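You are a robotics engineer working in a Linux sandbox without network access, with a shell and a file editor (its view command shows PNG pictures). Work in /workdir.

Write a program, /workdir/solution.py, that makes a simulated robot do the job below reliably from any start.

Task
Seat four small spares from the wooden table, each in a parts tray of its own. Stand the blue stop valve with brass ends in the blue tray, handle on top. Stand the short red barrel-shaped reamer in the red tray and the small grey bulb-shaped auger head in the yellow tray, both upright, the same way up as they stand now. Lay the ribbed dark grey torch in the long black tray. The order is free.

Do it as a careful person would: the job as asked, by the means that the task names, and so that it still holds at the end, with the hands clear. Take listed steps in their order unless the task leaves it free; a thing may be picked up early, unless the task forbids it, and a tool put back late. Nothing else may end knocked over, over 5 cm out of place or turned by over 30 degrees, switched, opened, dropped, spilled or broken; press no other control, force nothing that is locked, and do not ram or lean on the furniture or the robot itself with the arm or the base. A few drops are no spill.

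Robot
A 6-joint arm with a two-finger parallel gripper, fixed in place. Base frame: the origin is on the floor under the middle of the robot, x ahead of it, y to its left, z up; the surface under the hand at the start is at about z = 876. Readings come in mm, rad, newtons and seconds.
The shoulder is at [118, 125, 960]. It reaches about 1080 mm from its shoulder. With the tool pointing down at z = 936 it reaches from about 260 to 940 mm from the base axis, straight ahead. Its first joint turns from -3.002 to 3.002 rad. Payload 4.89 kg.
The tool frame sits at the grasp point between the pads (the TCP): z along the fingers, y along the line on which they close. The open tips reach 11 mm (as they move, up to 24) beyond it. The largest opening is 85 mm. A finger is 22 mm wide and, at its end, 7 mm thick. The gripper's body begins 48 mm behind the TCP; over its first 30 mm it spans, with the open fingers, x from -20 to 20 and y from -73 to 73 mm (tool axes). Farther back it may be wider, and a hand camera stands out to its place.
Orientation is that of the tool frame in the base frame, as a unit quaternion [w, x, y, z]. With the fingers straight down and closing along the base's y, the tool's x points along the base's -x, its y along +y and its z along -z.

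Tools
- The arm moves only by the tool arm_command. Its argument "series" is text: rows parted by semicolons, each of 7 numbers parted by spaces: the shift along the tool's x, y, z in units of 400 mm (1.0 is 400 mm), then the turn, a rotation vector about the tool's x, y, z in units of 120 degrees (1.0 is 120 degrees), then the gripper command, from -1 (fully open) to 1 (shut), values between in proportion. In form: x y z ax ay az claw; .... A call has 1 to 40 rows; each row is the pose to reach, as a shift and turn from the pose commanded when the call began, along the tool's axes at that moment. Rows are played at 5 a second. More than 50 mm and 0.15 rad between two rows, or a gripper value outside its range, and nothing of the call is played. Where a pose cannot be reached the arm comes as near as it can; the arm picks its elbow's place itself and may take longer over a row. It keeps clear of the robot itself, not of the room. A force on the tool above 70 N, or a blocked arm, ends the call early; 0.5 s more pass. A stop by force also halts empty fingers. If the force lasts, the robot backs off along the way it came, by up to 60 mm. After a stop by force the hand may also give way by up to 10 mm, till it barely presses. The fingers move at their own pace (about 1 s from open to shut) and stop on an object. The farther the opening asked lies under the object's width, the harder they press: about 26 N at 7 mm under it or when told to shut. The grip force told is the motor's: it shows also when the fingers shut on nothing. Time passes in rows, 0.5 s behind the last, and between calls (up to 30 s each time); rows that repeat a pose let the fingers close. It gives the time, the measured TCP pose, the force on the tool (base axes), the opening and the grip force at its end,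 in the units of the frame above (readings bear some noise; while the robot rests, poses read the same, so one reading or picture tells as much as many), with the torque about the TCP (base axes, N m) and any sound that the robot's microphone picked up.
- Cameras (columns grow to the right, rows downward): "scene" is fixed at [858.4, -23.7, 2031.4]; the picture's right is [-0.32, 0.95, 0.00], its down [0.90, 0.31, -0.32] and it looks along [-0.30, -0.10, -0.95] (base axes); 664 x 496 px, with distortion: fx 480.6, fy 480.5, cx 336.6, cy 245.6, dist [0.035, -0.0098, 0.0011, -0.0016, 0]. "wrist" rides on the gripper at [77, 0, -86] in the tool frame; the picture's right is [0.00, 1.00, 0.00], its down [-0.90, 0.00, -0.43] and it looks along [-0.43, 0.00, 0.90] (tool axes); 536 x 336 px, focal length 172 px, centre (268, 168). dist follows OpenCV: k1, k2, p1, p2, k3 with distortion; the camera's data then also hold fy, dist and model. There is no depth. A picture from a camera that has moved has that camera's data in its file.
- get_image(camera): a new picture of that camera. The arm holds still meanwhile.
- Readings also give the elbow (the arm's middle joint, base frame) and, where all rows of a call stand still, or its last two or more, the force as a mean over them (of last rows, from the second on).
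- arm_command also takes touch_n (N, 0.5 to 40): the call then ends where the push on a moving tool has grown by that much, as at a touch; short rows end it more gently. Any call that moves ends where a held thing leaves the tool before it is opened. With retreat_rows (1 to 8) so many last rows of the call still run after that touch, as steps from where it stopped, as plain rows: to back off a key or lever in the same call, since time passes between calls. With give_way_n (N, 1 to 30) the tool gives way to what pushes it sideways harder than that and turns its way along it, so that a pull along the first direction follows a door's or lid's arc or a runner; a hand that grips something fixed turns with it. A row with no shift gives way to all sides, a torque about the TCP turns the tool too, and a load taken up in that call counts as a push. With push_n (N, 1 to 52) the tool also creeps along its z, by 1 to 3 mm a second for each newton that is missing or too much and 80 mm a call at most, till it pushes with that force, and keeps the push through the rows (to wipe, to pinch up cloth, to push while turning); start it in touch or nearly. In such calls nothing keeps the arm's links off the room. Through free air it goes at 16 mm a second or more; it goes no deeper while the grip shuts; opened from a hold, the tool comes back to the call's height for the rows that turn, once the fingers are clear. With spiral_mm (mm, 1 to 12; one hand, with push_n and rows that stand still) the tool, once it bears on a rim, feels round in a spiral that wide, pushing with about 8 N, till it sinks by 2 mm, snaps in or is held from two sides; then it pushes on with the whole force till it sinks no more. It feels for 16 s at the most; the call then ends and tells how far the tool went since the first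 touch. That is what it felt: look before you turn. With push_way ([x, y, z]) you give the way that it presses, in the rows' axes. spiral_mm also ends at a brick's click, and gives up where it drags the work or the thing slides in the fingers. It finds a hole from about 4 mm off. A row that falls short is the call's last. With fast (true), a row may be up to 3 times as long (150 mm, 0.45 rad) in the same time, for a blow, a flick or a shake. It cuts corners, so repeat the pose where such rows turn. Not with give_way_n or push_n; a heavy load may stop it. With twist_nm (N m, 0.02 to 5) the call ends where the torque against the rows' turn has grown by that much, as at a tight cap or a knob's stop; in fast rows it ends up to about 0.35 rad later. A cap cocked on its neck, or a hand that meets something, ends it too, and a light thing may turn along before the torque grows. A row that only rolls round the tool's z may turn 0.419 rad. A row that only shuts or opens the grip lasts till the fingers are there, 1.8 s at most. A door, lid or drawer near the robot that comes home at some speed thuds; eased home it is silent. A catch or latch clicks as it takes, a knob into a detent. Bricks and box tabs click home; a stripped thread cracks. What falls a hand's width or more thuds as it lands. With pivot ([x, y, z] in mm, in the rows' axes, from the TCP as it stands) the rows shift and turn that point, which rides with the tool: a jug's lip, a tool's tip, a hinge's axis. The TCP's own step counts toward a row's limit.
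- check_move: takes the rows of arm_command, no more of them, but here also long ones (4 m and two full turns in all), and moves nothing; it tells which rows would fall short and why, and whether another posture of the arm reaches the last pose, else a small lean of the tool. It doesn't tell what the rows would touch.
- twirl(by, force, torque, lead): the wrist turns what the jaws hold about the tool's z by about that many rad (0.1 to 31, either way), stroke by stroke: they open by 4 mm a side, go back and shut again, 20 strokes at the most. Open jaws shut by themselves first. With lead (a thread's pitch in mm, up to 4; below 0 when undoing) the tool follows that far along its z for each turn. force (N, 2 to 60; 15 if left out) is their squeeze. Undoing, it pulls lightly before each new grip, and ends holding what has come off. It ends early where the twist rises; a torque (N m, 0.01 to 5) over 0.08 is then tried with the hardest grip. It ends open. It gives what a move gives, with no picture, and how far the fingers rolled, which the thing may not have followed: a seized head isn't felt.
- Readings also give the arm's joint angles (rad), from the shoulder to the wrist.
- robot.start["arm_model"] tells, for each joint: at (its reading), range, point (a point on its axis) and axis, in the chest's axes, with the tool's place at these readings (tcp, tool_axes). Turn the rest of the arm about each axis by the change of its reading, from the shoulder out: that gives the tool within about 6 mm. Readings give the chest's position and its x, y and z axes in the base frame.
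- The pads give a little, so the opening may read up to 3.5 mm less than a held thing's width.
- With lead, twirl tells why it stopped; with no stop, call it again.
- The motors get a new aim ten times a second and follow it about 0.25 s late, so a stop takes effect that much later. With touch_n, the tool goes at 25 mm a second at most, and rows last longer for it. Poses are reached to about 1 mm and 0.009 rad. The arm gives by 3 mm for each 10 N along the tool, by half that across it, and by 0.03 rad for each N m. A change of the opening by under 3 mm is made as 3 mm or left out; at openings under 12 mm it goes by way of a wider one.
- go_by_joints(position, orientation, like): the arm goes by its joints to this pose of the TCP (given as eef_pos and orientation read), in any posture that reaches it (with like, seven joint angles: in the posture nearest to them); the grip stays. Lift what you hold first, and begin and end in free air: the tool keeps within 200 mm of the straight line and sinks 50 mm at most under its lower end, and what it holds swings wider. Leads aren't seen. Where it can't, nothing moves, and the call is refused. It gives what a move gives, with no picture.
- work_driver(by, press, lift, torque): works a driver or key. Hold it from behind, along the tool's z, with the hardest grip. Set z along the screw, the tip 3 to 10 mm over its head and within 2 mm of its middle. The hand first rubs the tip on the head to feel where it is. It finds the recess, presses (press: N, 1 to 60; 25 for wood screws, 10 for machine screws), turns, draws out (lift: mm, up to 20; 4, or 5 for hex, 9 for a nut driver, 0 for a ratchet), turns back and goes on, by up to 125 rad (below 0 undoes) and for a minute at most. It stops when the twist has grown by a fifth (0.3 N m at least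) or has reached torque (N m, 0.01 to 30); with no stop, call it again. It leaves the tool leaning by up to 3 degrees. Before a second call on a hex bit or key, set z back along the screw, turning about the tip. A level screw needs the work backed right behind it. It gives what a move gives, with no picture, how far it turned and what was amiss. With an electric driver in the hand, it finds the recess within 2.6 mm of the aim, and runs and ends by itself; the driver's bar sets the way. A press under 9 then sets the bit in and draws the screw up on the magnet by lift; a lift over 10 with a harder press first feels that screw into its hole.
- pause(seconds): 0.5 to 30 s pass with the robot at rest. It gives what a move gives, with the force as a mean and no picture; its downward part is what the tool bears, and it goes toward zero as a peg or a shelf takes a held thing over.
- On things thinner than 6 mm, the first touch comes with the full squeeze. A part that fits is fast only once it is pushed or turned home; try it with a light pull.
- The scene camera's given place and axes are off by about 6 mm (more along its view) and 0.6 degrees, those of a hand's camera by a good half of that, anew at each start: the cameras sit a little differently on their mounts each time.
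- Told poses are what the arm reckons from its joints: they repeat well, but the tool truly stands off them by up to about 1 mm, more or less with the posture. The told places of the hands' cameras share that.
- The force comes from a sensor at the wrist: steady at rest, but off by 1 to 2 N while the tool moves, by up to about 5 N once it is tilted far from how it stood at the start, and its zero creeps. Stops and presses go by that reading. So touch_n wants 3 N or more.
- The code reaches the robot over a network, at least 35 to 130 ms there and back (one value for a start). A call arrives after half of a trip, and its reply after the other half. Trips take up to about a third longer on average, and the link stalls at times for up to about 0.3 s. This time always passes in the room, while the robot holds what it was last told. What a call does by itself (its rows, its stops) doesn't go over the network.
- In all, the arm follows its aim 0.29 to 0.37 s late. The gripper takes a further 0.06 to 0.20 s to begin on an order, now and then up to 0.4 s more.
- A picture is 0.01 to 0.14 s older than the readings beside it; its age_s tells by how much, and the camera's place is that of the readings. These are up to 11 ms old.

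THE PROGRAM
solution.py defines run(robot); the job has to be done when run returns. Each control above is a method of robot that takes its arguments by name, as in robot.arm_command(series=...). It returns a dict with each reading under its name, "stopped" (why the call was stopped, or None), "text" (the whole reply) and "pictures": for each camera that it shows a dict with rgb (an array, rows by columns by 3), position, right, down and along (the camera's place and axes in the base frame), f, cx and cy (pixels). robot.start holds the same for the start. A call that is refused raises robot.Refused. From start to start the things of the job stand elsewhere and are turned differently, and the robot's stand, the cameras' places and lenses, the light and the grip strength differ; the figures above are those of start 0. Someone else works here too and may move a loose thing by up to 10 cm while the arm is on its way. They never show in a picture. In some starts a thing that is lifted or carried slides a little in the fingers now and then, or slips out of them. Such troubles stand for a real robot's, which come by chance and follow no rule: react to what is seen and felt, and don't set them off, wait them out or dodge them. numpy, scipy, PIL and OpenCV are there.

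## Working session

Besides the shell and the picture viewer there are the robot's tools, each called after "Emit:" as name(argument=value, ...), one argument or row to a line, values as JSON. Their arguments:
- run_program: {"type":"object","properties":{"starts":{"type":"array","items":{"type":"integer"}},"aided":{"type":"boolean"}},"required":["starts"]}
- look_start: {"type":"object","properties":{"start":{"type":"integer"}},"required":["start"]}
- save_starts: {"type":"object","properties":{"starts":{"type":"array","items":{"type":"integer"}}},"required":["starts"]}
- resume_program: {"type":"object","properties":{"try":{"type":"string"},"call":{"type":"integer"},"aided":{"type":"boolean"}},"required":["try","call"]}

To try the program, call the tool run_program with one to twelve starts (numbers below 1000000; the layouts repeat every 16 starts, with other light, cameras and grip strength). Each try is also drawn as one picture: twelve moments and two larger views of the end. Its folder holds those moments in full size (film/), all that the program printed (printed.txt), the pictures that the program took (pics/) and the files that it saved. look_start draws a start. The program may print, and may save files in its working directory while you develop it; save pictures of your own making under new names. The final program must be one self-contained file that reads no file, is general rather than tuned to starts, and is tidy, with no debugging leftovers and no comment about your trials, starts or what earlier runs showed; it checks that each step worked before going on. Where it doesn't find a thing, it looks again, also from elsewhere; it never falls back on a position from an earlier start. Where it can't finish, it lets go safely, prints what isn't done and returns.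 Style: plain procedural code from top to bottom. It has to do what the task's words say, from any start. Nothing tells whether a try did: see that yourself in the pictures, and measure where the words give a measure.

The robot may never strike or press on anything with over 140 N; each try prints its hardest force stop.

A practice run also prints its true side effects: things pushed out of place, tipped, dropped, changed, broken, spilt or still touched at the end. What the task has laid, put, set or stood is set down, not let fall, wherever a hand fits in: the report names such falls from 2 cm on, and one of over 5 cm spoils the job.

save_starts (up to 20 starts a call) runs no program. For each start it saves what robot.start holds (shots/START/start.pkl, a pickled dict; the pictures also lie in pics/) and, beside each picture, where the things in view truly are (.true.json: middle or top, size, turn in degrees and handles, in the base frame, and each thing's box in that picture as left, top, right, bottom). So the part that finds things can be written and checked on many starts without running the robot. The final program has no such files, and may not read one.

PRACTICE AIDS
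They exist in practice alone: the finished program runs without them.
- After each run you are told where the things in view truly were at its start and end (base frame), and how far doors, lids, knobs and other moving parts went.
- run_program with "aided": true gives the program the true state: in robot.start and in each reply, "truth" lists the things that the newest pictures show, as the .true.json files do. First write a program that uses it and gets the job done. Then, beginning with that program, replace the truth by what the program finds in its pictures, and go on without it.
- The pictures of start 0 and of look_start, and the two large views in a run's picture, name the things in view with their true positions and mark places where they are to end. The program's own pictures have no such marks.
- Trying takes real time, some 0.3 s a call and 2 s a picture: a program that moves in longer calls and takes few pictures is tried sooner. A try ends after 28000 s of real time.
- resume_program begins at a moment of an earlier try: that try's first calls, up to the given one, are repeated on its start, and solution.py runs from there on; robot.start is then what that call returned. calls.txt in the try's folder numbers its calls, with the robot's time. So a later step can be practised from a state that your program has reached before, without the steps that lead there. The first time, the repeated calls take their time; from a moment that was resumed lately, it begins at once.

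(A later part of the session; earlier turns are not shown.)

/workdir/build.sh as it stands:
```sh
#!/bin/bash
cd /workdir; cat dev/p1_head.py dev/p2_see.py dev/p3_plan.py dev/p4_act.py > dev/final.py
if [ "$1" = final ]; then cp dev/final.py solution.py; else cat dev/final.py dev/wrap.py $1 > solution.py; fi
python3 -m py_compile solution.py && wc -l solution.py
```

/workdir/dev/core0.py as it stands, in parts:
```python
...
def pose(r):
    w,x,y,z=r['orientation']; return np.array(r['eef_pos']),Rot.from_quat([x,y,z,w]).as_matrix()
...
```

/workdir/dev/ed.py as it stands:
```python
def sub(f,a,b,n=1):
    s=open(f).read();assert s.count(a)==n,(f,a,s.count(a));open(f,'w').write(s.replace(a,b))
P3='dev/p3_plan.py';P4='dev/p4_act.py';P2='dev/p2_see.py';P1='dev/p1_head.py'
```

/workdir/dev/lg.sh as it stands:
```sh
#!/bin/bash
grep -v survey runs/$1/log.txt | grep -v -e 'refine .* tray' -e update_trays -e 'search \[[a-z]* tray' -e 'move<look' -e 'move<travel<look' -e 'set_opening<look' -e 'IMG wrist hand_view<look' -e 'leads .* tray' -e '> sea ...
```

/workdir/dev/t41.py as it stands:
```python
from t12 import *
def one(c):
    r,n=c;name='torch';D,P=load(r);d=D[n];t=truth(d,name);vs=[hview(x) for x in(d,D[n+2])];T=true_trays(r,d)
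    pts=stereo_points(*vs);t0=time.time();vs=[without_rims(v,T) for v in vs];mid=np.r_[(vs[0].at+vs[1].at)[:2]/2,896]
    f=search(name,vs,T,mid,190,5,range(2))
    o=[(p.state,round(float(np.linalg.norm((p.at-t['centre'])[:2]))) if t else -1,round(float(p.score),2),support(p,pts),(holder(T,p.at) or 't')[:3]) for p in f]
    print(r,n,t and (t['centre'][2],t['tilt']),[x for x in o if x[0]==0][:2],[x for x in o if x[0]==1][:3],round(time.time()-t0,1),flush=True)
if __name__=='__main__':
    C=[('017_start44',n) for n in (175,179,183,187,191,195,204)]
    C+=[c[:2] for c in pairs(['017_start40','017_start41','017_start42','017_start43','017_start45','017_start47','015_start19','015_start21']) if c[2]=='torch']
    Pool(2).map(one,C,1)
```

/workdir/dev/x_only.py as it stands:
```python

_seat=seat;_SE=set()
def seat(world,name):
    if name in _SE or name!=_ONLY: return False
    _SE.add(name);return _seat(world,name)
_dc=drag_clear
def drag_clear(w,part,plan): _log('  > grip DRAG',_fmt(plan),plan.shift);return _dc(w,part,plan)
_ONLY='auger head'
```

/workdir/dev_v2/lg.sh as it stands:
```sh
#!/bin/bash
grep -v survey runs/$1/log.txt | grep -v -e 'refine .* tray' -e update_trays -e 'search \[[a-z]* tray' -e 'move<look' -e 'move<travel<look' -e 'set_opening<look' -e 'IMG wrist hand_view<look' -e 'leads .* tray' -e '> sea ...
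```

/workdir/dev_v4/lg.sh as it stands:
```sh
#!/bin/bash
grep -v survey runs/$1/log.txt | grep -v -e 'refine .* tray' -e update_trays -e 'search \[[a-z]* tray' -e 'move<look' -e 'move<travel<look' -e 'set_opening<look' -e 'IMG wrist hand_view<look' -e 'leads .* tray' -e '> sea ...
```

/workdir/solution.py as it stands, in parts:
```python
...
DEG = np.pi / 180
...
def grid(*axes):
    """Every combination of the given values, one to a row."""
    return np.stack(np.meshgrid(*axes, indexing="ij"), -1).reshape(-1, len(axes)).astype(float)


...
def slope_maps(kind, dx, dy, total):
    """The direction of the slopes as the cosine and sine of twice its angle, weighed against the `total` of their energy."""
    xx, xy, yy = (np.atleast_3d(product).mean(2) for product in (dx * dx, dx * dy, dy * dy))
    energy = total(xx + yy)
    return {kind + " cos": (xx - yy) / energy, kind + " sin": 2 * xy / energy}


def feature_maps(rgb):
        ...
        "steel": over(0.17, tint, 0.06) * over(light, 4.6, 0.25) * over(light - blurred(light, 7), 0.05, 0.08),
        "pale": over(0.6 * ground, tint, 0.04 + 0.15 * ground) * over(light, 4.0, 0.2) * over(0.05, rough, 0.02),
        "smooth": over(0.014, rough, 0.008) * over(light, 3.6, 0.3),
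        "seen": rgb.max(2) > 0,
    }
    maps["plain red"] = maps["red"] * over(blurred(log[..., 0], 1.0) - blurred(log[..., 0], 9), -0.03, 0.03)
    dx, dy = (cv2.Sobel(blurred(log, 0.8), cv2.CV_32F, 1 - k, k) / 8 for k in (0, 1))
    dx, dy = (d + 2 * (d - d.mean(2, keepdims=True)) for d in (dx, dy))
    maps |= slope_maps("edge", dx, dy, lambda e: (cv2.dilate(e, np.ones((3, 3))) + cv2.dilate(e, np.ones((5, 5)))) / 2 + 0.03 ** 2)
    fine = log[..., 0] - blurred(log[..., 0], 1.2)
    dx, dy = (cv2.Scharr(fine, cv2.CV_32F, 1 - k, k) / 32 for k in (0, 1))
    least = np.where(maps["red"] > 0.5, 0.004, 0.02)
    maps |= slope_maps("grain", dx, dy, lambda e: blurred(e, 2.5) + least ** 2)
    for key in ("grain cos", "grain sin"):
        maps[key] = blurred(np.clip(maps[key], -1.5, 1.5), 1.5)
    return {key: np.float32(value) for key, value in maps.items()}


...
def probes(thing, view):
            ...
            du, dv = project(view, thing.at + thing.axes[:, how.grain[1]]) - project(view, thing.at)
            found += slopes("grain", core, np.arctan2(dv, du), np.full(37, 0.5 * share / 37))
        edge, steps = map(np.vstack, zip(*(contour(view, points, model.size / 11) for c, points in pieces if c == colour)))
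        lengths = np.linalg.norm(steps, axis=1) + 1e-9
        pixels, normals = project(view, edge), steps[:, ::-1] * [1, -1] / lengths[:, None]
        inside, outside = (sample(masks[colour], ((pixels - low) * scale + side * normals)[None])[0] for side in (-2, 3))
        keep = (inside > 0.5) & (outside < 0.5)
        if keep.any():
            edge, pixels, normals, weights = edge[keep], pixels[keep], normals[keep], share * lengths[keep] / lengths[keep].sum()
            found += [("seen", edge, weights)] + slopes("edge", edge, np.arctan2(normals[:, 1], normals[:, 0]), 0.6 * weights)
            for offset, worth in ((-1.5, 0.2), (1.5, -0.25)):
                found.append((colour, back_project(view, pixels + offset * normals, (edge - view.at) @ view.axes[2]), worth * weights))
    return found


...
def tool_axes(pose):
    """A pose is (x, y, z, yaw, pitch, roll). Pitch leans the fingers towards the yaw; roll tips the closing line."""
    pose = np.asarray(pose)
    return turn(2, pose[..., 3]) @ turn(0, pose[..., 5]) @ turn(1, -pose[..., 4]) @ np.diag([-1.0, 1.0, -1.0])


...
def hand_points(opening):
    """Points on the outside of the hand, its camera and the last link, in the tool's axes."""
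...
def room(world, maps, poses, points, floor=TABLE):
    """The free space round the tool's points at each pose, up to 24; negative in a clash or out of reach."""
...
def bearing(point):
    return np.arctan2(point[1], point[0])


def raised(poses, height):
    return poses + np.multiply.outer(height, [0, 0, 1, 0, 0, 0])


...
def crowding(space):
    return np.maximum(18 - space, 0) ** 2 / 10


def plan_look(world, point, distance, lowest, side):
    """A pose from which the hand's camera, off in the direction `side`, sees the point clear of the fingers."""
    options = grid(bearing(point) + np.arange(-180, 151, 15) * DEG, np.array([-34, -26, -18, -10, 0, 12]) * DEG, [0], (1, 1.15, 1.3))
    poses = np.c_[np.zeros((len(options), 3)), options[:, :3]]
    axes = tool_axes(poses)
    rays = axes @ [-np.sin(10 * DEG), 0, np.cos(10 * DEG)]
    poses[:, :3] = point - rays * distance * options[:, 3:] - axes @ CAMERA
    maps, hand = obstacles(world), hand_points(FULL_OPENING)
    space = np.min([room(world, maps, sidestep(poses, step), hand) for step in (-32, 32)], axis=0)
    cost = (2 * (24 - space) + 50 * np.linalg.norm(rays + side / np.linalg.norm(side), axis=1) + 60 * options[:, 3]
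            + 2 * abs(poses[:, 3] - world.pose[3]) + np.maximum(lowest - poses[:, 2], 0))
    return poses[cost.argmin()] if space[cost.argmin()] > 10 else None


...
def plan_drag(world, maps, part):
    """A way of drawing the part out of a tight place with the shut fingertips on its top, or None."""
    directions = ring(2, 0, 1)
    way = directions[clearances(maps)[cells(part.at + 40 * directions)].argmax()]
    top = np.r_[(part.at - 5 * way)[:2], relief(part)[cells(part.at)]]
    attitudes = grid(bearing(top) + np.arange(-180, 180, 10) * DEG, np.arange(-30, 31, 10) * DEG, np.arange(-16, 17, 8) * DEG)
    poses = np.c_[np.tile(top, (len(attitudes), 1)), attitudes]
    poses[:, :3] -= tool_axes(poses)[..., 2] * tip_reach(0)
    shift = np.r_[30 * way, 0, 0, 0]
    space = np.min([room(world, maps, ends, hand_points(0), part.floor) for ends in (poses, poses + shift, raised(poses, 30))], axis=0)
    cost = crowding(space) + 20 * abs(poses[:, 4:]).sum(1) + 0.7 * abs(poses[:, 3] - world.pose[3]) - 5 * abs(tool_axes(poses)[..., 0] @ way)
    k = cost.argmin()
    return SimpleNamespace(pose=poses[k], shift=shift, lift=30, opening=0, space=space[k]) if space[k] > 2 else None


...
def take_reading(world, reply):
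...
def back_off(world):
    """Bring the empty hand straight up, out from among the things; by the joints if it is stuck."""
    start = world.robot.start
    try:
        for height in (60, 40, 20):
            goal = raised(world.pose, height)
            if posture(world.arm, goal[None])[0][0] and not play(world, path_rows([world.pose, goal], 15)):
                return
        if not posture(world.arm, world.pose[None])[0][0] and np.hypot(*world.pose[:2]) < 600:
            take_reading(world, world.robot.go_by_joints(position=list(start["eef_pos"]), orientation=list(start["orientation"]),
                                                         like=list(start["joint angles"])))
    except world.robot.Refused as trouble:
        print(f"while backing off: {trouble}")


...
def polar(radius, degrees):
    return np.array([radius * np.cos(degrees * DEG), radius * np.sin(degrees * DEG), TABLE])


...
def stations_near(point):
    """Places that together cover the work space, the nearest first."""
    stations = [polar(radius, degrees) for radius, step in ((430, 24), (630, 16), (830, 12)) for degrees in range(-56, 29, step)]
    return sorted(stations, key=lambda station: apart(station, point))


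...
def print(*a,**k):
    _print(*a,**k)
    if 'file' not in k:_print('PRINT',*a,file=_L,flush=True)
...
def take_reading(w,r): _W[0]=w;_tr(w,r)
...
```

```bash
cd /workdir; dev/lg.sh 018_start40 190 | tail -60
```

```text
35 arm move<travel<hover<drag_clear t173.9 [595.4, -419.1, 994.6] w 0.0 g 28.5 F [-0.4, -0.2, 0.0] 
36 arm feel_down<drag_clear<drag_clear<seat t177.6 [596.0, -418.7, 943.1] w 0.0 g 29.0 F [-0.6, -0.1, 0.1] stopped in row 15: touch
37 arm drag_clear<drag_clear<seat<seat t181.0 [622.5, -407.4, 942.5] w 0.0 g 28.7 F [-1.4, -2.2, 3.1] 
  > trays [yellow tray s0 0.75 at [ 668.7 -369.4  876. ] yaw 0 err [-1.3  0.6]]
  > inspect auger head s1 0.65 at [ 615.9 -411.   898.6] yaw 243 err [3.9 8. ] z901 t80
  > grip pose [ 616.8 -409.3  904.9] [62.7  0.   0. ] space -0.6 lift 52 open 59.0 rights False
44 arm move<travel<hover<pick_up t196.4 [616.9, -409.7, 997.6] w 59.1 g 0.1 F [-0.9, -0.1, 0.2] 
45 IMG wrist pick_up auger head:[612.0, -419.0, 901.0] y-38 t80 torch:[713.0, -588.0, 895.0] y-130 t4
  > refine auger head s1 0.66 at [ 619.4 -409.5  898.6] yaw 245 err [7.4 9.5] z901 t80
46 arm feel_down<pick_up t201.5 [616.6, -408.9, 904.7] w 59.1 g 0.0 F [-0.7, -0.3, -0.5] 
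47 arm set_opening<pick_up t203.3 [616.6, -408.9, 905.0] w 38.9 g 39.3 F [-0.3, -0.2, 0.1]  
48 arm move<pick_up t205.0 [616.5, -409.2, 935.2] w 38.9 g 39.9 F [-0.2, 0.1, -1.3] 
49 arm move<travel<deliver<seat t218.4 [644.0, -126.6, 934.3] w 38.9 g 39.7 F [-0.3, -0.3, -0.8] 
  > set pose [ 644.6 -127.2  901. ] [-101.   -0.   -0.] space 24.0 lift 60 state 1 False
50 arm feel_down<set_down t222.3 [644.0, -126.3, 901.0] w 38.9 g 40.0 F [-0.4, 0.0, -0.3] stopped in row 16: touch
51 arm set_opening<let_go<set_down<set_down t223.8 [644.0, -126.3, 901.1] w 59.1 g 0.1 F [-0.4, 0.4, -0.3]  
52 arm move<set_down t226.2 [643.9, -127.1, 961.0] w 59.1 g 0.1 F [0.0, -0.4, -0.6] 
  > trays []
  > inspect auger head s1 0.71 at [ 642.3 -126.5  894.6] yaw 85 err [ -2.7 -10.5] z897 t80
  > grip pose [ 642.8 -121.7  902. ] [-95.3  45.    0. ] space 16.8 lift 52 open 59.0 rights True
58 arm move<travel<hover<pick_up t238.7 [643.4, -120.9, 954.7] w 59.1 g 0.1 F [3.9, -3.8, -0.1] 
59 IMG wrist pick_up auger head:[645.0, -116.0, 897.0] y159 t80
  > refine auger head s1 0.27 at [ 640.8 -133.   894.6] yaw 82 err [ -4.2 -17. ] z897 t80
PRINT auger head: it is no longer where it was seen
  > trays []
  > inspect auger head s1 0.71 at [ 641.8 -126.3  894.6] yaw 83 err [ -3.2 -10.3] z897 t80
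  > grip pose [ 642.4 -121.5  902. ] [-96.7  45.    0. ] space 16.8 lift 52 open 59.0 rights True
66 arm move<travel<hover<pick_up t255.4 [642.0, -121.5, 954.5] w 59.1 g 0.0 F [3.5, -3.2, 0.1] 
67 IMG wrist pick_up auger head:[645.0, -116.0, 897.0] y159 t80
  > refine auger head s1 0.28 at [ 641.3 -132.8  894.6] yaw 81 err [ -3.7 -16.8] z897 t80
68 arm feel_down<pick_up t258.8 [642.0, -121.4, 902.6] w 59.1 g 0.1 F [4.1, -3.2, 0.8] 
69 arm set_opening<pick_up t260.5 [642.1, -121.3, 902.6] w 39.3 g 40.0 F [3.6, -3.4, 0.4]  
70 arm move<pick_up t262.3 [641.9, -121.3, 932.2] w 39.3 g 40.0 F [3.9, -3.3, -0.5] 
71 arm move<travel<deliver<seat t267.9 [646.5, -119.6, 935.7] w 39.3 g 40.0 F [-0.4, 1.2, -0.8] 
72 arm move<travel<deliver<seat t273.1 [651.3, -117.8, 937.8] w 39.3 g 39.8 F [5.0, -0.9, 0.0] 
  > set pose [ 651.  -118.1  904.3] [ 49. -63.   0.] space 16.5 lift 88 state 0 False
73 arm feel_down<set_down t276.8 [651.5, -118.2, 906.5] w 39.3 g 39.7 F [5.5, -0.9, 0.5] stopped in row 15: touch
74 arm set_opening<let_go<set_down<set_down t278.3 [651.5, -118.2, 906.5] w 59.7 g 0.0 F [5.4, -1.3, 0.0]  
75 arm move<set_down t281.1 [651.3, -117.9, 994.7] w 59.7 g 0.1 F [4.9, -1.5, -0.7] 
  > trays []
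  > inspect auger head s0 0.72 at [ 637.5 -134.5  902. ] yaw 0 err [ 1.5 -0.5] z910 t0
  > grip pose [ 637.5 -134.5  901.9] [48.1  0.   0. ] space 24.0 lift 79 open 59.0 rights True
81 arm move<travel<hover<pick_up t293.4 [637.7, -134.4, 980.6] w 59.1 g 0.0 F [-0.7, -0.6, 0.4] 
82 IMG wrist pick_up auger head:[636.0, -134.0, 910.0] y-100 t0
  > refine auger head s0 0.66 at [ 636.5 -135.   902. ] yaw 0 err [ 0.5 -1. ] z910 t0
83 arm feel_down<pick_up t297.9 [637.9, -134.1, 902.4] w 59.1 g 0.0 F [0.1, -0.5, -0.2] 
84 arm set_opening<pick_up t299.6 [637.8, -134.0, 902.3] w 39.3 g 38.5 F [-0.7, 0.1, -0.3]  
85 arm move<pick_up t301.4 [637.5, -133.8, 931.5] w 39.3 g 38.8 F [-0.5, 0.0, -1.0] 
86 arm move<travel<deliver<seat t305.6 [679.6, -358.6, 1027.6] w 39.3 g 38.5 F [-0.4, 0.0, -0.6] 
87 IMG wrist deliver<seat<seat auger head:[678.0, -360.0, 1035.0] y-106 t1 torch:[713.0, -588.0, 895.0] y-130 t4
  > trays [yellow tray s0 0.70 at [ 671.2 -371.   876. ] yaw -1 err [ 1.2 -1. ]]
  > set pose [ 679.2 -359.   906.3] [41.9 -0.   0. ] space 18.0 lift 88 state 0 True
88 arm move<set_down t308.7 [679.3, -358.9, 936.5] w 39.3 g 39.0 F [-0.2, -0.6, -0.5] 
89 arm feel_down<set_down t312.5 [679.1, -359.3, 906.4] w 39.3 g 38.5 F [-0.1, -0.5, 0.4] stopped in row 15: touch
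90 arm set_opening<let_go<set_down<set_down t314.0 [679.2, -359.3, 906.4] w 59.7 g 0.1 F [-0.3, -0.2, -0.1]  
91 arm move<set_down t316.8 [678.9, -358.8, 994.2] w 59.7 g 0.1 F [-0.4, -0.3, -0.4] 
  > trays [yellow tray s0 0.73 at [ 670.4 -370.2  876. ] yaw 0 err [ 0.4 -0.2]]
  > inspect auger head s0 0.70 at [ 678.7 -360.9  906. ] yaw 0 err [0.7 0.1] z914 t0
PRINT Not done: valve, reamer, torch
cpu 83.497586477 mem 285
```

```bash
cd /workdir && sed -i "s/^_ONLY=.*/_ONLY='torch'/" dev/x_only.py && ./build.sh dev/x_only.py
```

```text
1468 solution.py
```

Emit:
resume_program(
  try="017_start44",
  call=171,
  aided=true,
)

```text
start 44: the program ran to its end; ended at 627 s after 62 calls; force stops 0; side effects: blue stop valve was dropped, not set down; blue stop valve was let fall 12 cm into its place; picture: runs/019_start44/film.png
truly, at the start (base frame, mm): blue stop valve middle [888.0, -67.0, 908.0], turned 53.0 degrees; 25 mm weld cap bin top [420.0, -130.0, 880.0], turned -90.0 degrees; hand reamer middle [873.0, 57.0, 901.0], turned 171.0 degrees; 25 mm weld bend bin top [420.0, 110.0, 880.0], turned -90.0 degrees; auger head middle [635.0, -33.0, 910.0], turned 157.0 degrees; 15 mm brass cap bin top [670.0, -370.0, 880.0], turned -90.0 degrees; inspection torch middle [713.0, -588.0, 895.0], turned -130.0 degrees; black accessory tray top [430.0, -450.0, 912.0], turned -90.0 degrees; twenty-five mm weld bend bin middle [420.0, 110.0, 926.0], turned -90.0 degrees; battery pack middle [492.0, 464.0, 970.0], turned -114.0 degrees; cordless deburrer middle [515.0, 516.0, 919.0], turned -114.0 degrees; leaflet middle [645.0, 155.0, 876.0], its own corners [[569.0, 32.0, 876.0], [729.0, 38.0, 876.0], [721.0, 278.0, 876.0], [561.0, 272.0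, 876.0]], 100% lying open; cordless deburrer trigger middle [526.0, 540.0, 956.0], slid to -0.0 (shut 0.0, open 5.0)
truly, at the end (base frame, mm): blue stop valve middle [445.0, -86.0, 912.0], turned 142.0 degrees; 25 mm weld cap bin top [422.0, -123.0, 880.0], turned -89.0 degrees; hand reamer middle [428.0, 102.0, 905.0], turned -154.0 degrees; 25 mm weld bend bin top [420.0, 110.0, 880.0], turned -90.0 degrees; auger head middle [684.0, -365.0, 914.0], turned 73.0 degrees; 15 mm brass cap bin top [670.0, -370.0, 880.0], turned -90.0 degrees; inspection torch middle [418.0, -478.0, 931.0], turned -117.0 degrees; black accessory tray top [429.0, -450.0, 912.0], turned -90.0 degrees; black accessory tray middle [429.0, -450.0, 918.0], turned -90.0 degrees; coiled test lead middle [623.0, -674.0, 878.0]; battery tester test key middle [627.0, -785.0, 943.0], slid to -0.0 (shut 0.0, open 5.0); fifteen mm brass cap bin middle [670.0, -370.0, 926.0], turned -90.0 degrees
truly, parts that move: cordless deburrer trigger slides from 0 (shut) to 5 (open) mm: -0 at the start, -0 to -0 on the way, -0 at the end; pipe wrench hook jaw slides from -18 (shut) to 20 (open) mm: 0 at the start, 0 to 0 on the way, 0 at the end; stop valve knob turns from 0 (shut) to 90 (open) degrees: 0 at the start, 0 to 0.1 on the way, 0 at the end; drain gun trigger slides from 0 (shut) to 5 (open) mm: -0 at the start, -0 to -0 on the way, -0 at the end; drain gun drum turns from 0 (shut) to 360 (open) degrees: -0 at the start, -0 to -0 on the way, -0 at the end; battery tester test key slides from 0 (shut) to 5 (open) mm: -0 at the start, -0 to -0 on the way, -0 at the end; hand tube bender arm turns from 0 (shut) to 170 (open) degrees: 0 at the start, 0 to 0 on the way, 0 at the end; black listening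 case right latch turns from 0 (shut) to 170 (open) degrees: 170 at the start, 170 to 170 on the way, 170 at the end
torch: it slipped out of the fingers
Not done: auger head, valve, reamer
```

```bash
cd /workdir; dev/lg.sh 019_start44 190 | tail -60
```

```text
  > finger_offset [-1.9 -5.9  3.5]
26 IMG scene scene_view<take_stock valve:[445.0, -86.0, 912.0] y142 t0 reamer:[428.0, 102.0, 905.0] y-154 t0 auger head:[684.0, -365.0, 914.0] y73 t0 torch:[580.0, -537.0, 931.0] y146 t90
  > leads [auger head s0 0.62 at [ 681.2 -364.9  906. ] yaw 0 err [-2.8  0.1] z914 t0 | auger head s0 0.28 at [677.8 158.4 902. ] yaw 0 err [ -6.2 523.4] z914 t0 | auger head s0 0.28 at [ 89
  > leads [valve s0 0.52 at [442.7 -84.7 902. ] yaw 142 err [-2.3  1.3] z912 t0]
  > leads [reamer s0 0.27 at [362.7 103.  905.1] yaw 0 err [-65.3   1. ] z905 t0 | reamer s0 0.24 at [804.1  75.7 901.1] yaw 0 err [376.1 -26.3] z905 t0]
  > leads [torch s0 0.52 at [ 617.1 -556.3  895.5] yaw 331 err [ 37.1 -19.3] z931 t90 | torch s0 0.40 at [ 832.2 -745.6  895.5] yaw 55 err [ 252.2 -208.6] z931 t90 | torch s0 0.37 at [ 565. 
  > trays []
  > inspect torch torch s1 0.57 at [ 578.9 -536.   931. ] yaw 0 err [-1.1  1. ] z931 t90
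  > grip pose [ 571.8 -538.2  960.5] [-162.8  -45.     0. ] space 4.2 lift 64 open 53.0 rights True
31 arm move<travel<hover<pick_up t557.9 [571.4, -538.0, 1024.6] w 85.2 g 0.2 F [0.3, -0.4, 0.7] 
32 arm set_opening<hover<pick_up<pick_up t559.7 [571.4, -538.1, 1025.3] w 53.2 g 0.1 F [0.7, -0.3, 0.5]  
33 IMG wrist pick_up auger head:[684.0, -365.0, 914.0] y73 t0 torch:[580.0, -537.0, 931.0] y146 t90
  > refine torch s1 0.77 at [ 579.4 -536.   931. ] yaw 0 err [-0.6  1. ] z931 t90
34 arm feel_down<pick_up t563.4 [572.1, -538.4, 960.2] w 53.2 g 0.0 F [0.6, 0.4, 1.0] 
35 arm set_opening<pick_up t565.0 [572.0, -538.4, 960.3] w 32.4 g 23.6 F [0.3, 0.1, 1.4]  
36 arm move<pick_up t566.7 [572.1, -538.3, 990.1] w 32.4 g 23.1 F [0.7, 0.3, -1.2] 
37 arm move<travel<deliver<seat t569.2 [564.7, -534.3, 1069.6] w 0.0 g 18.8 F [0.9, -0.5, 1.0] stopped in row 7: the held thing left the tool; the commande
38 arm set_opening<check_hold<move<travel t570.4 [565.0, -534.6, 1069.9] w 0.0 g 19.1 F [0.6, -0.3, 0.9]  
PRINT torch: it slipped out of the fingers
  > trays [black tray s0 0.51 at [ 429.1 -449.5  876. ] yaw 180 err [0.1 0.5]]
  > inspect torch torch s1 0.76 at [ 580.3 -536.8  931. ] yaw 0 err [-0.7  0.2] z931 t90
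  > grip pose [ 573.1 -539.   960.5] [-162.8  -45.     0. ] space 4.2 lift 64 open 53.0 rights True
45 arm move<travel<hover<pick_up t585.7 [573.3, -539.1, 1024.9] w 84.8 g 0.0 F [0.3, 0.0, 1.2] 
46 arm set_opening<hover<pick_up<pick_up t587.6 [573.3, -539.1, 1024.8] w 52.8 g 0.2 F [-0.1, 0.2, 1.0]  
47 IMG wrist pick_up auger head:[684.0, -365.0, 914.0] y73 t0 torch:[581.0, -537.0, 931.0] y150 t90
  > refine torch s1 0.74 at [ 580.3 -536.3  931. ] yaw 0 err [-0.7  0.7] z931 t90
48 arm feel_down<pick_up t591.5 [572.9, -539.3, 960.1] w 52.8 g 0.0 F [1.0, -0.1, 1.0] 
49 arm set_opening<pick_up t593.0 [572.9, -539.3, 960.2] w 31.6 g 23.9 F [0.7, 0.0, 1.1]  
50 arm move<pick_up t594.8 [573.1, -539.2, 990.1] w 31.6 g 23.4 F [0.2, 0.1, -1.7] 
51 arm move<travel<deliver<seat t602.4 [432.0, -452.6, 1011.0] w 31.6 g 24.1 F [-0.1, -1.0, -0.6] 
52 IMG wrist deliver<seat<seat torch:[419.0, -480.0, 1004.0] y-116 t46
  > trays []
  > set pose [ 432.2 -452.9  937.5] [-116.1   48.5   -0. ] space 8.7 lift 63 state 0 False
53 arm feel_down<set_down t605.7 [432.1, -453.1, 966.7] w 31.6 g 23.5 F [0.3, -1.0, -0.4] 
54 arm feel_down<set_down t609.1 [432.3, -452.9, 939.3] w 31.6 g 23.9 F [0.1, -1.0, -0.9] stopped in row 14: touch
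55 arm set_opening<let_go<set_down<set_down t610.6 [432.4, -452.8, 939.4] w 52.0 g 0.0 F [0.2, -1.3, 0.8]  
56 arm move<set_down t613.0 [432.4, -453.0, 1002.7] w 52.0 g 0.0 F [-0.2, -0.9, -0.5] 
  > trays []
  > inspect torch torch s0 0.59 at [ 415.6 -476.9  931.5] yaw 243 err [-2.4  1.1] z931 t54
PRINT Not done: auger head, valve, reamer
cpu 43.378978382 mem 284
```

```bash
cd /workdir && ./build.sh final && python3 - <<'EOF'
import ast,re,collections
s=open('solution.py').read();t=ast.parse(s)
names=collections.Counter(n.id for n in ast.walk(t) if isinstance(n,ast.Name) and isinstance(n.ctx,ast.Load))
for n in t.body:
    if isinstance(n,(ast.FunctionDef,ast.ClassDef)) and not names[n.name]:print('unused',n.name)
    if isinstance(n,ast.Assign) and not names[n.targets[0].id]:print('unused',n.targets[0].id)
for f in ast.walk(t):
    if isinstance(f,ast.FunctionDef):
        st={n.id for n in ast.walk(f) if isinstance(n,ast.Name) and isinstance(n.ctx,ast.Store)}|{a.arg for a in f.args.args}
        ld={n.id for n in ast.walk(f) if isinstance(n,ast.Name) and isinstance(n.ctx,ast.Load)}
        if st-ld-{'_'}:print(f.name,st-ld)
for i,l in enumerate(s.split('\n')):
    if len(l)>128:print(i+1,len(l),l.strip()[:90])
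print([l for l in s.split('\n') if '#' in l and '-----' not in l])
print(re.findall(r'open\(|truth|pickle|sleep',s))
EOF
sed -n '/^PARTS = /,/^MODELS/p' solution.py
```

```text
1381 solution.py
match {'total'}
106 129 [((0, 0, -2), 1, 39, (2, 6), 24), ((0, 0, 8), 2, 69, (2,), 8)], paint={"smooth": "pale", "
216 131 maps |= slope_maps("edge", dx, dy, lambda e: (cv2.dilate(e, np.ones((3, 3))) + cv2.dilate(
357 129 edge, pixels, normals, weights = edge[keep], pixels[keep], normals[keep], share * lengths[
360 135 found.append((colour, back_project(view, pixels + offset * normals, (edge - view.at) @ vie
705 133 options = grid(bearing(point) + np.arange(-180, 151, 15) * DEG, np.array([-34, -26, -18, -
782 135 space = np.min([room(world, maps, ends, hand_points(0), part.floor) for ends in (poses, po
783 141 cost = crowding(space) + 20 * abs(poses[:, 4:]).sum(1) + 0.7 * abs(poses[:, 3] - world.pos
973 129 take_reading(world, world.robot.go_by_joints(position=list(start["eef_pos"]), orientation=
1137 129 stations = [polar(radius, degrees) for radius, step in ((430, 24), (630, 16), (830, 12)) f
['# The first rest of each part is the one that it has to end in; the others are those after a fall.', '# sure: the fit from which on it counts as found. blends_in: it has much the colour of its tray.', "    # The fingertips tell little about the camera's height; the level at which the table comes out does.", '    # Go round till a round finds nothing left to move, so that all four are seen in place at the end.']
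[]
PARTS = {
    "auger head": SimpleNamespace(
        tray="yellow tray", size=30, sure=0.47, blends_in=False,
        pieces=turned("smooth", 2, (-26, 14.3), (-2, 19.5), (26, 7.2), (42, 5.5)) + turned("steel", 2, (42, 5.9), (42.1, 5.9)),
        rests=[rest(np.eye(3), 0, ("steel", 6, 68), [((0, 0, -2), None, 39, (3, 8), 0)]),
               rest(turn(1, 108 * DEG), FULL_TURN, ("pale", 13, 22),
                    [((0, 0, -2), 1, 39, (2, 6), 24), ((0, 0, 8), 2, 69, (2,), 8)], paint={"smooth": "pale", "steel": "pale"})]),
    "valve": SimpleNamespace(
        tray="blue tray", size=50, sure=0.4, blends_in=True,
        pieces=(turned("brass", 0, (-45, 22), (-28, 22)) + turned("brass", 0, (28, 22), (45, 22))
                + turned("navy", 0, (-28, 19), (0, 19), (28, 19)) + turned("navy", 2, (10, 14), (34, 14))
                + turned("brass", 2, (34, 7), (42, 7)) + turned("navy", 2, (42, 13), (55, 11))
                + block("navy", (-25, 25), (-6, 6), (55, 70))),
        rests=[rest(np.eye(3), np.pi, ("navy", 14, 45), [((0, 0, 30), 1, 28, (39,), 12), ((0, 0, 60), 0, 50, (62,), 0)]),
               rest(turn(0, 45 * DEG), FULL_TURN, ("navy", 14, 40),
                    [((0, 0, 62), 0, 50, (45, 52), 0), ((34, 0, 0), 1, 44, (3, 10), 24), ((-34, 0, 0), 1, 44, (3, 10), 24)]),
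               rest(turn(0, 97 * DEG), FULL_TURN, ("navy", 14, 25),
                    [((0, 0, 62), 0, 50, (2,), 0), ((34, 0, 0), 2, 44, (3, 10), 24), ((-34, 0, 0), 2, 44, (3, 10), 24)]),
               rest(turn(1, 111 * DEG), FULL_TURN, ("brass", 16, 88), [((-32, 0, 0), 1, 44, (60,), 8)]),
               rest(turn(1, 90 * DEG), FULL_TURN, ("brass", 16, 88), [((-32, 0, 0), 1, 44, (60,), 8)])]),
    "reamer": SimpleNamespace(
        tray="red tray", size=30, sure=0.57, blends_in=True,
        pieces=(turned("plain red", 2, (-25.1, 24), (-25, 24)) + turned("red", 2, (-25, 24), (-19, 25.5), (19, 25.5), (25, 23))
                + turned("grey", 2, (25, 19.5), (25.1, 19.5))),
        rests=[rest(np.eye(3), 0, ("red", 22, 35), [((0, 0, 2), None, 50, (5, 15, 24), 0)]),
               rest(turn(1, 90 * DEG), FULL_TURN, ("red", 22, 30),
                    [((0, 0, 0), 1, 51, (3, 10), 24), ((0, 0, 0), 2, 50, (6, 14), 12)], grain=("red", 1)),
               rest(turn(1, 180 * DEG), 0, ("red", 22, 35), [((0, 0, 0), None, 50, (5, 15), 0)], then=1)]),
    "torch": SimpleNamespace(
        tray="black tray", size=55, sure=0.45, blends_in=True,
        pieces=(turned("matt", 0, (25, 20), (55, 20)) + turned("matt", 0, (1, 15.5), (25, 15.5))
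                + turned("ribs", 0, (-50, 16.5), (1, 16.5)) + turned("matt", 0, (-55, 15), (-50, 15))),
        rests=[rest(turn(1, -3.5 * DEG), FULL_TURN, ("dark", 14, 25), [((4, 0, 0), 1, 32, (2, 6), 18)], grain=("ribs", 0)),
               rest(turn(1, 90 * DEG), 0, ("dark", 14, 110), [((-22, 0, 0), None, 33, (60,), 0)], grain=("ribs", 0),
                    paint={"matt": "dark"})]),
}
MODELS = {**TRAYS, **PARTS}
```

```bash
cd /workdir && cat > /tmp/e4.py <<'EOF'
exec(open('dev/ed.py').read())
sub(P1,'''((0, 0, 8), 2, 69, (2,), 8)], paint={''','''((0, 0, 8), 2, 69, (2,), 8)],
                    paint={''')
sub(P2,'''    maps |= slope_maps("edge", dx, dy, lambda e: (cv2.dilate(e, np.ones((3, 3))) + cv2.dilate(e, np.ones((5, 5)))) / 2 + 0.03 ** 2)
''','''    maps |= slope_maps("edge", dx, dy, lambda e: sum(cv2.dilate(e, np.ones((side, side))) for side in (3, 5)) / 2 + 0.03 ** 2)
''')
sub(P2,'''            edge, pixels, normals, weights = edge[keep], pixels[keep], normals[keep], share * lengths[keep] / lengths[keep].sum()
''','''            edge, pixels, normals = edge[keep], pixels[keep], normals[keep]
            weights, depth = share * lengths[keep] / lengths[keep].sum(), (edge - view.at) @ view.axes[2]
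''')
sub(P2,'pixels + offset * normals, (edge - view.at) @ view.axes[2]), worth','pixels + offset * normals, depth), worth')
sub(P3,'''    options = grid(bearing(point) + np.arange(-180, 151, 15) * DEG, np.array([-34, -26, -18, -10, 0, 12]) * DEG, [0], (1, 1.15, 1.3))
''','''    yaws, pitches = bearing(point) + np.arange(-180, 151, 15) * DEG, np.array([-34, -26, -18, -10, 0, 12]) * DEG
    options = grid(yaws, pitches, [0], (1, 1.15, 1.3))
''')
sub(P3,'''    shift = np.r_[30 * way, 0, 0, 0]
    space = np.min([room(world, maps, ends, hand_points(0), part.floor) for ends in (poses, poses + shift, raised(poses, 30))], axis=0)
    cost = crowding(space) + 20 * abs(poses[:, 4:]).sum(1) + 0.7 * abs(poses[:, 3] - world.pose[3]) - 5 * abs(tool_axes(poses)[..., 0] @ way)
''','''    shift, hand = np.r_[30 * way, 0, 0, 0], hand_points(0)
    space = np.min([room(world, maps, ends, hand, part.floor) for ends in (poses, poses + shift, raised(poses, 30))], axis=0)
    cost = (crowding(space) + 20 * abs(poses[:, 4:]).sum(1) + 0.7 * abs(poses[:, 3] - world.pose[3])
            - 5 * abs(tool_axes(poses)[..., 0] @ way))
''')
sub(P4,'''            take_reading(world, world.robot.go_by_joints(position=list(start["eef_pos"]), orientation=list(start["orientation"]),
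                                                         like=list(start["joint angles"])))
''','''            position, orientation, joints = (list(start[key]) for key in ("eef_pos", "orientation", "joint angles"))
            take_reading(world, world.robot.go_by_joints(position=position, orientation=orientation, like=joints))
''')
sub(P4,'''    stations = [polar(radius, degrees) for radius, step in ((430, 24), (630, 16), (830, 12)) for degrees in range(-56, 29, step)]
''','''    arcs = ((430, 24), (630, 16), (830, 12))
    stations = [polar(radius, degrees) for radius, step in arcs for degrees in range(-56, 29, step)]
''')
EOF
python3 /tmp/e4.py && ./build.sh final && python3 dev/t13.py | head -4 && (cd dev && sed 's/^    C+=.*$//; s/(175,179,183,187,191,195,204)/(175,187)/' t41.py > t41b.py && python3 t41b.py) && rm -rf dev_v6 && mkdir dev_v6 && cp dev/p?_*.py dev_v6/ && md5sum solution.py && df -h /workdir | tail -1
```

```text
1386 solution.py
011_start0 auger head 0.18 0.15 0.14 14 [[640, -214, 933], [640, -214, 1040], [668, -368, 1040], [668, -368, 1028]]
011_start0 valve 0.07 0.16 0.26 23 [[903, -105, 969], [656, -76, 1070], [423, -121, 1070], [423, -121, 1064]]
011_start0 reamer 0.17 0.15 0.26 27 [[893, 6, 932], [893, 6, 952], [600, 73, 952], [566, 81, 1027], [415, 115, 1027]]
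011_start0 torch 0.08 0.15 0.18 21 [[709, -587, 932], [632, -523, 1070], [431, -451, 1070], [431, -451, 1011]]
017_start44 187 (931.0, 90) [(0, 398, 0.31, 0, 't'), (0, 180, 0.3, -1, 'bla')] [(1, 5, 0.65, 1, 't'), (1, 247, 0.28, 0, 'bla'), (1, 186, 0.28, 0, 'bla')] 4.3
017_start44 175 (931.0, 90) [(0, 11, 0.3, 0, 't'), (0, 229, 0.29, 0, 'bla')] [(1, 2, 0.67, 1, 't'), (1, 3, 0.66, 1, 't'), (1, 3, 0.66, 1, 't')] 4.4
486e5bed8da9364676046d29cc0dd6cb  solution.py
/dev/vda        252G  2.7G   79G   4% /
```

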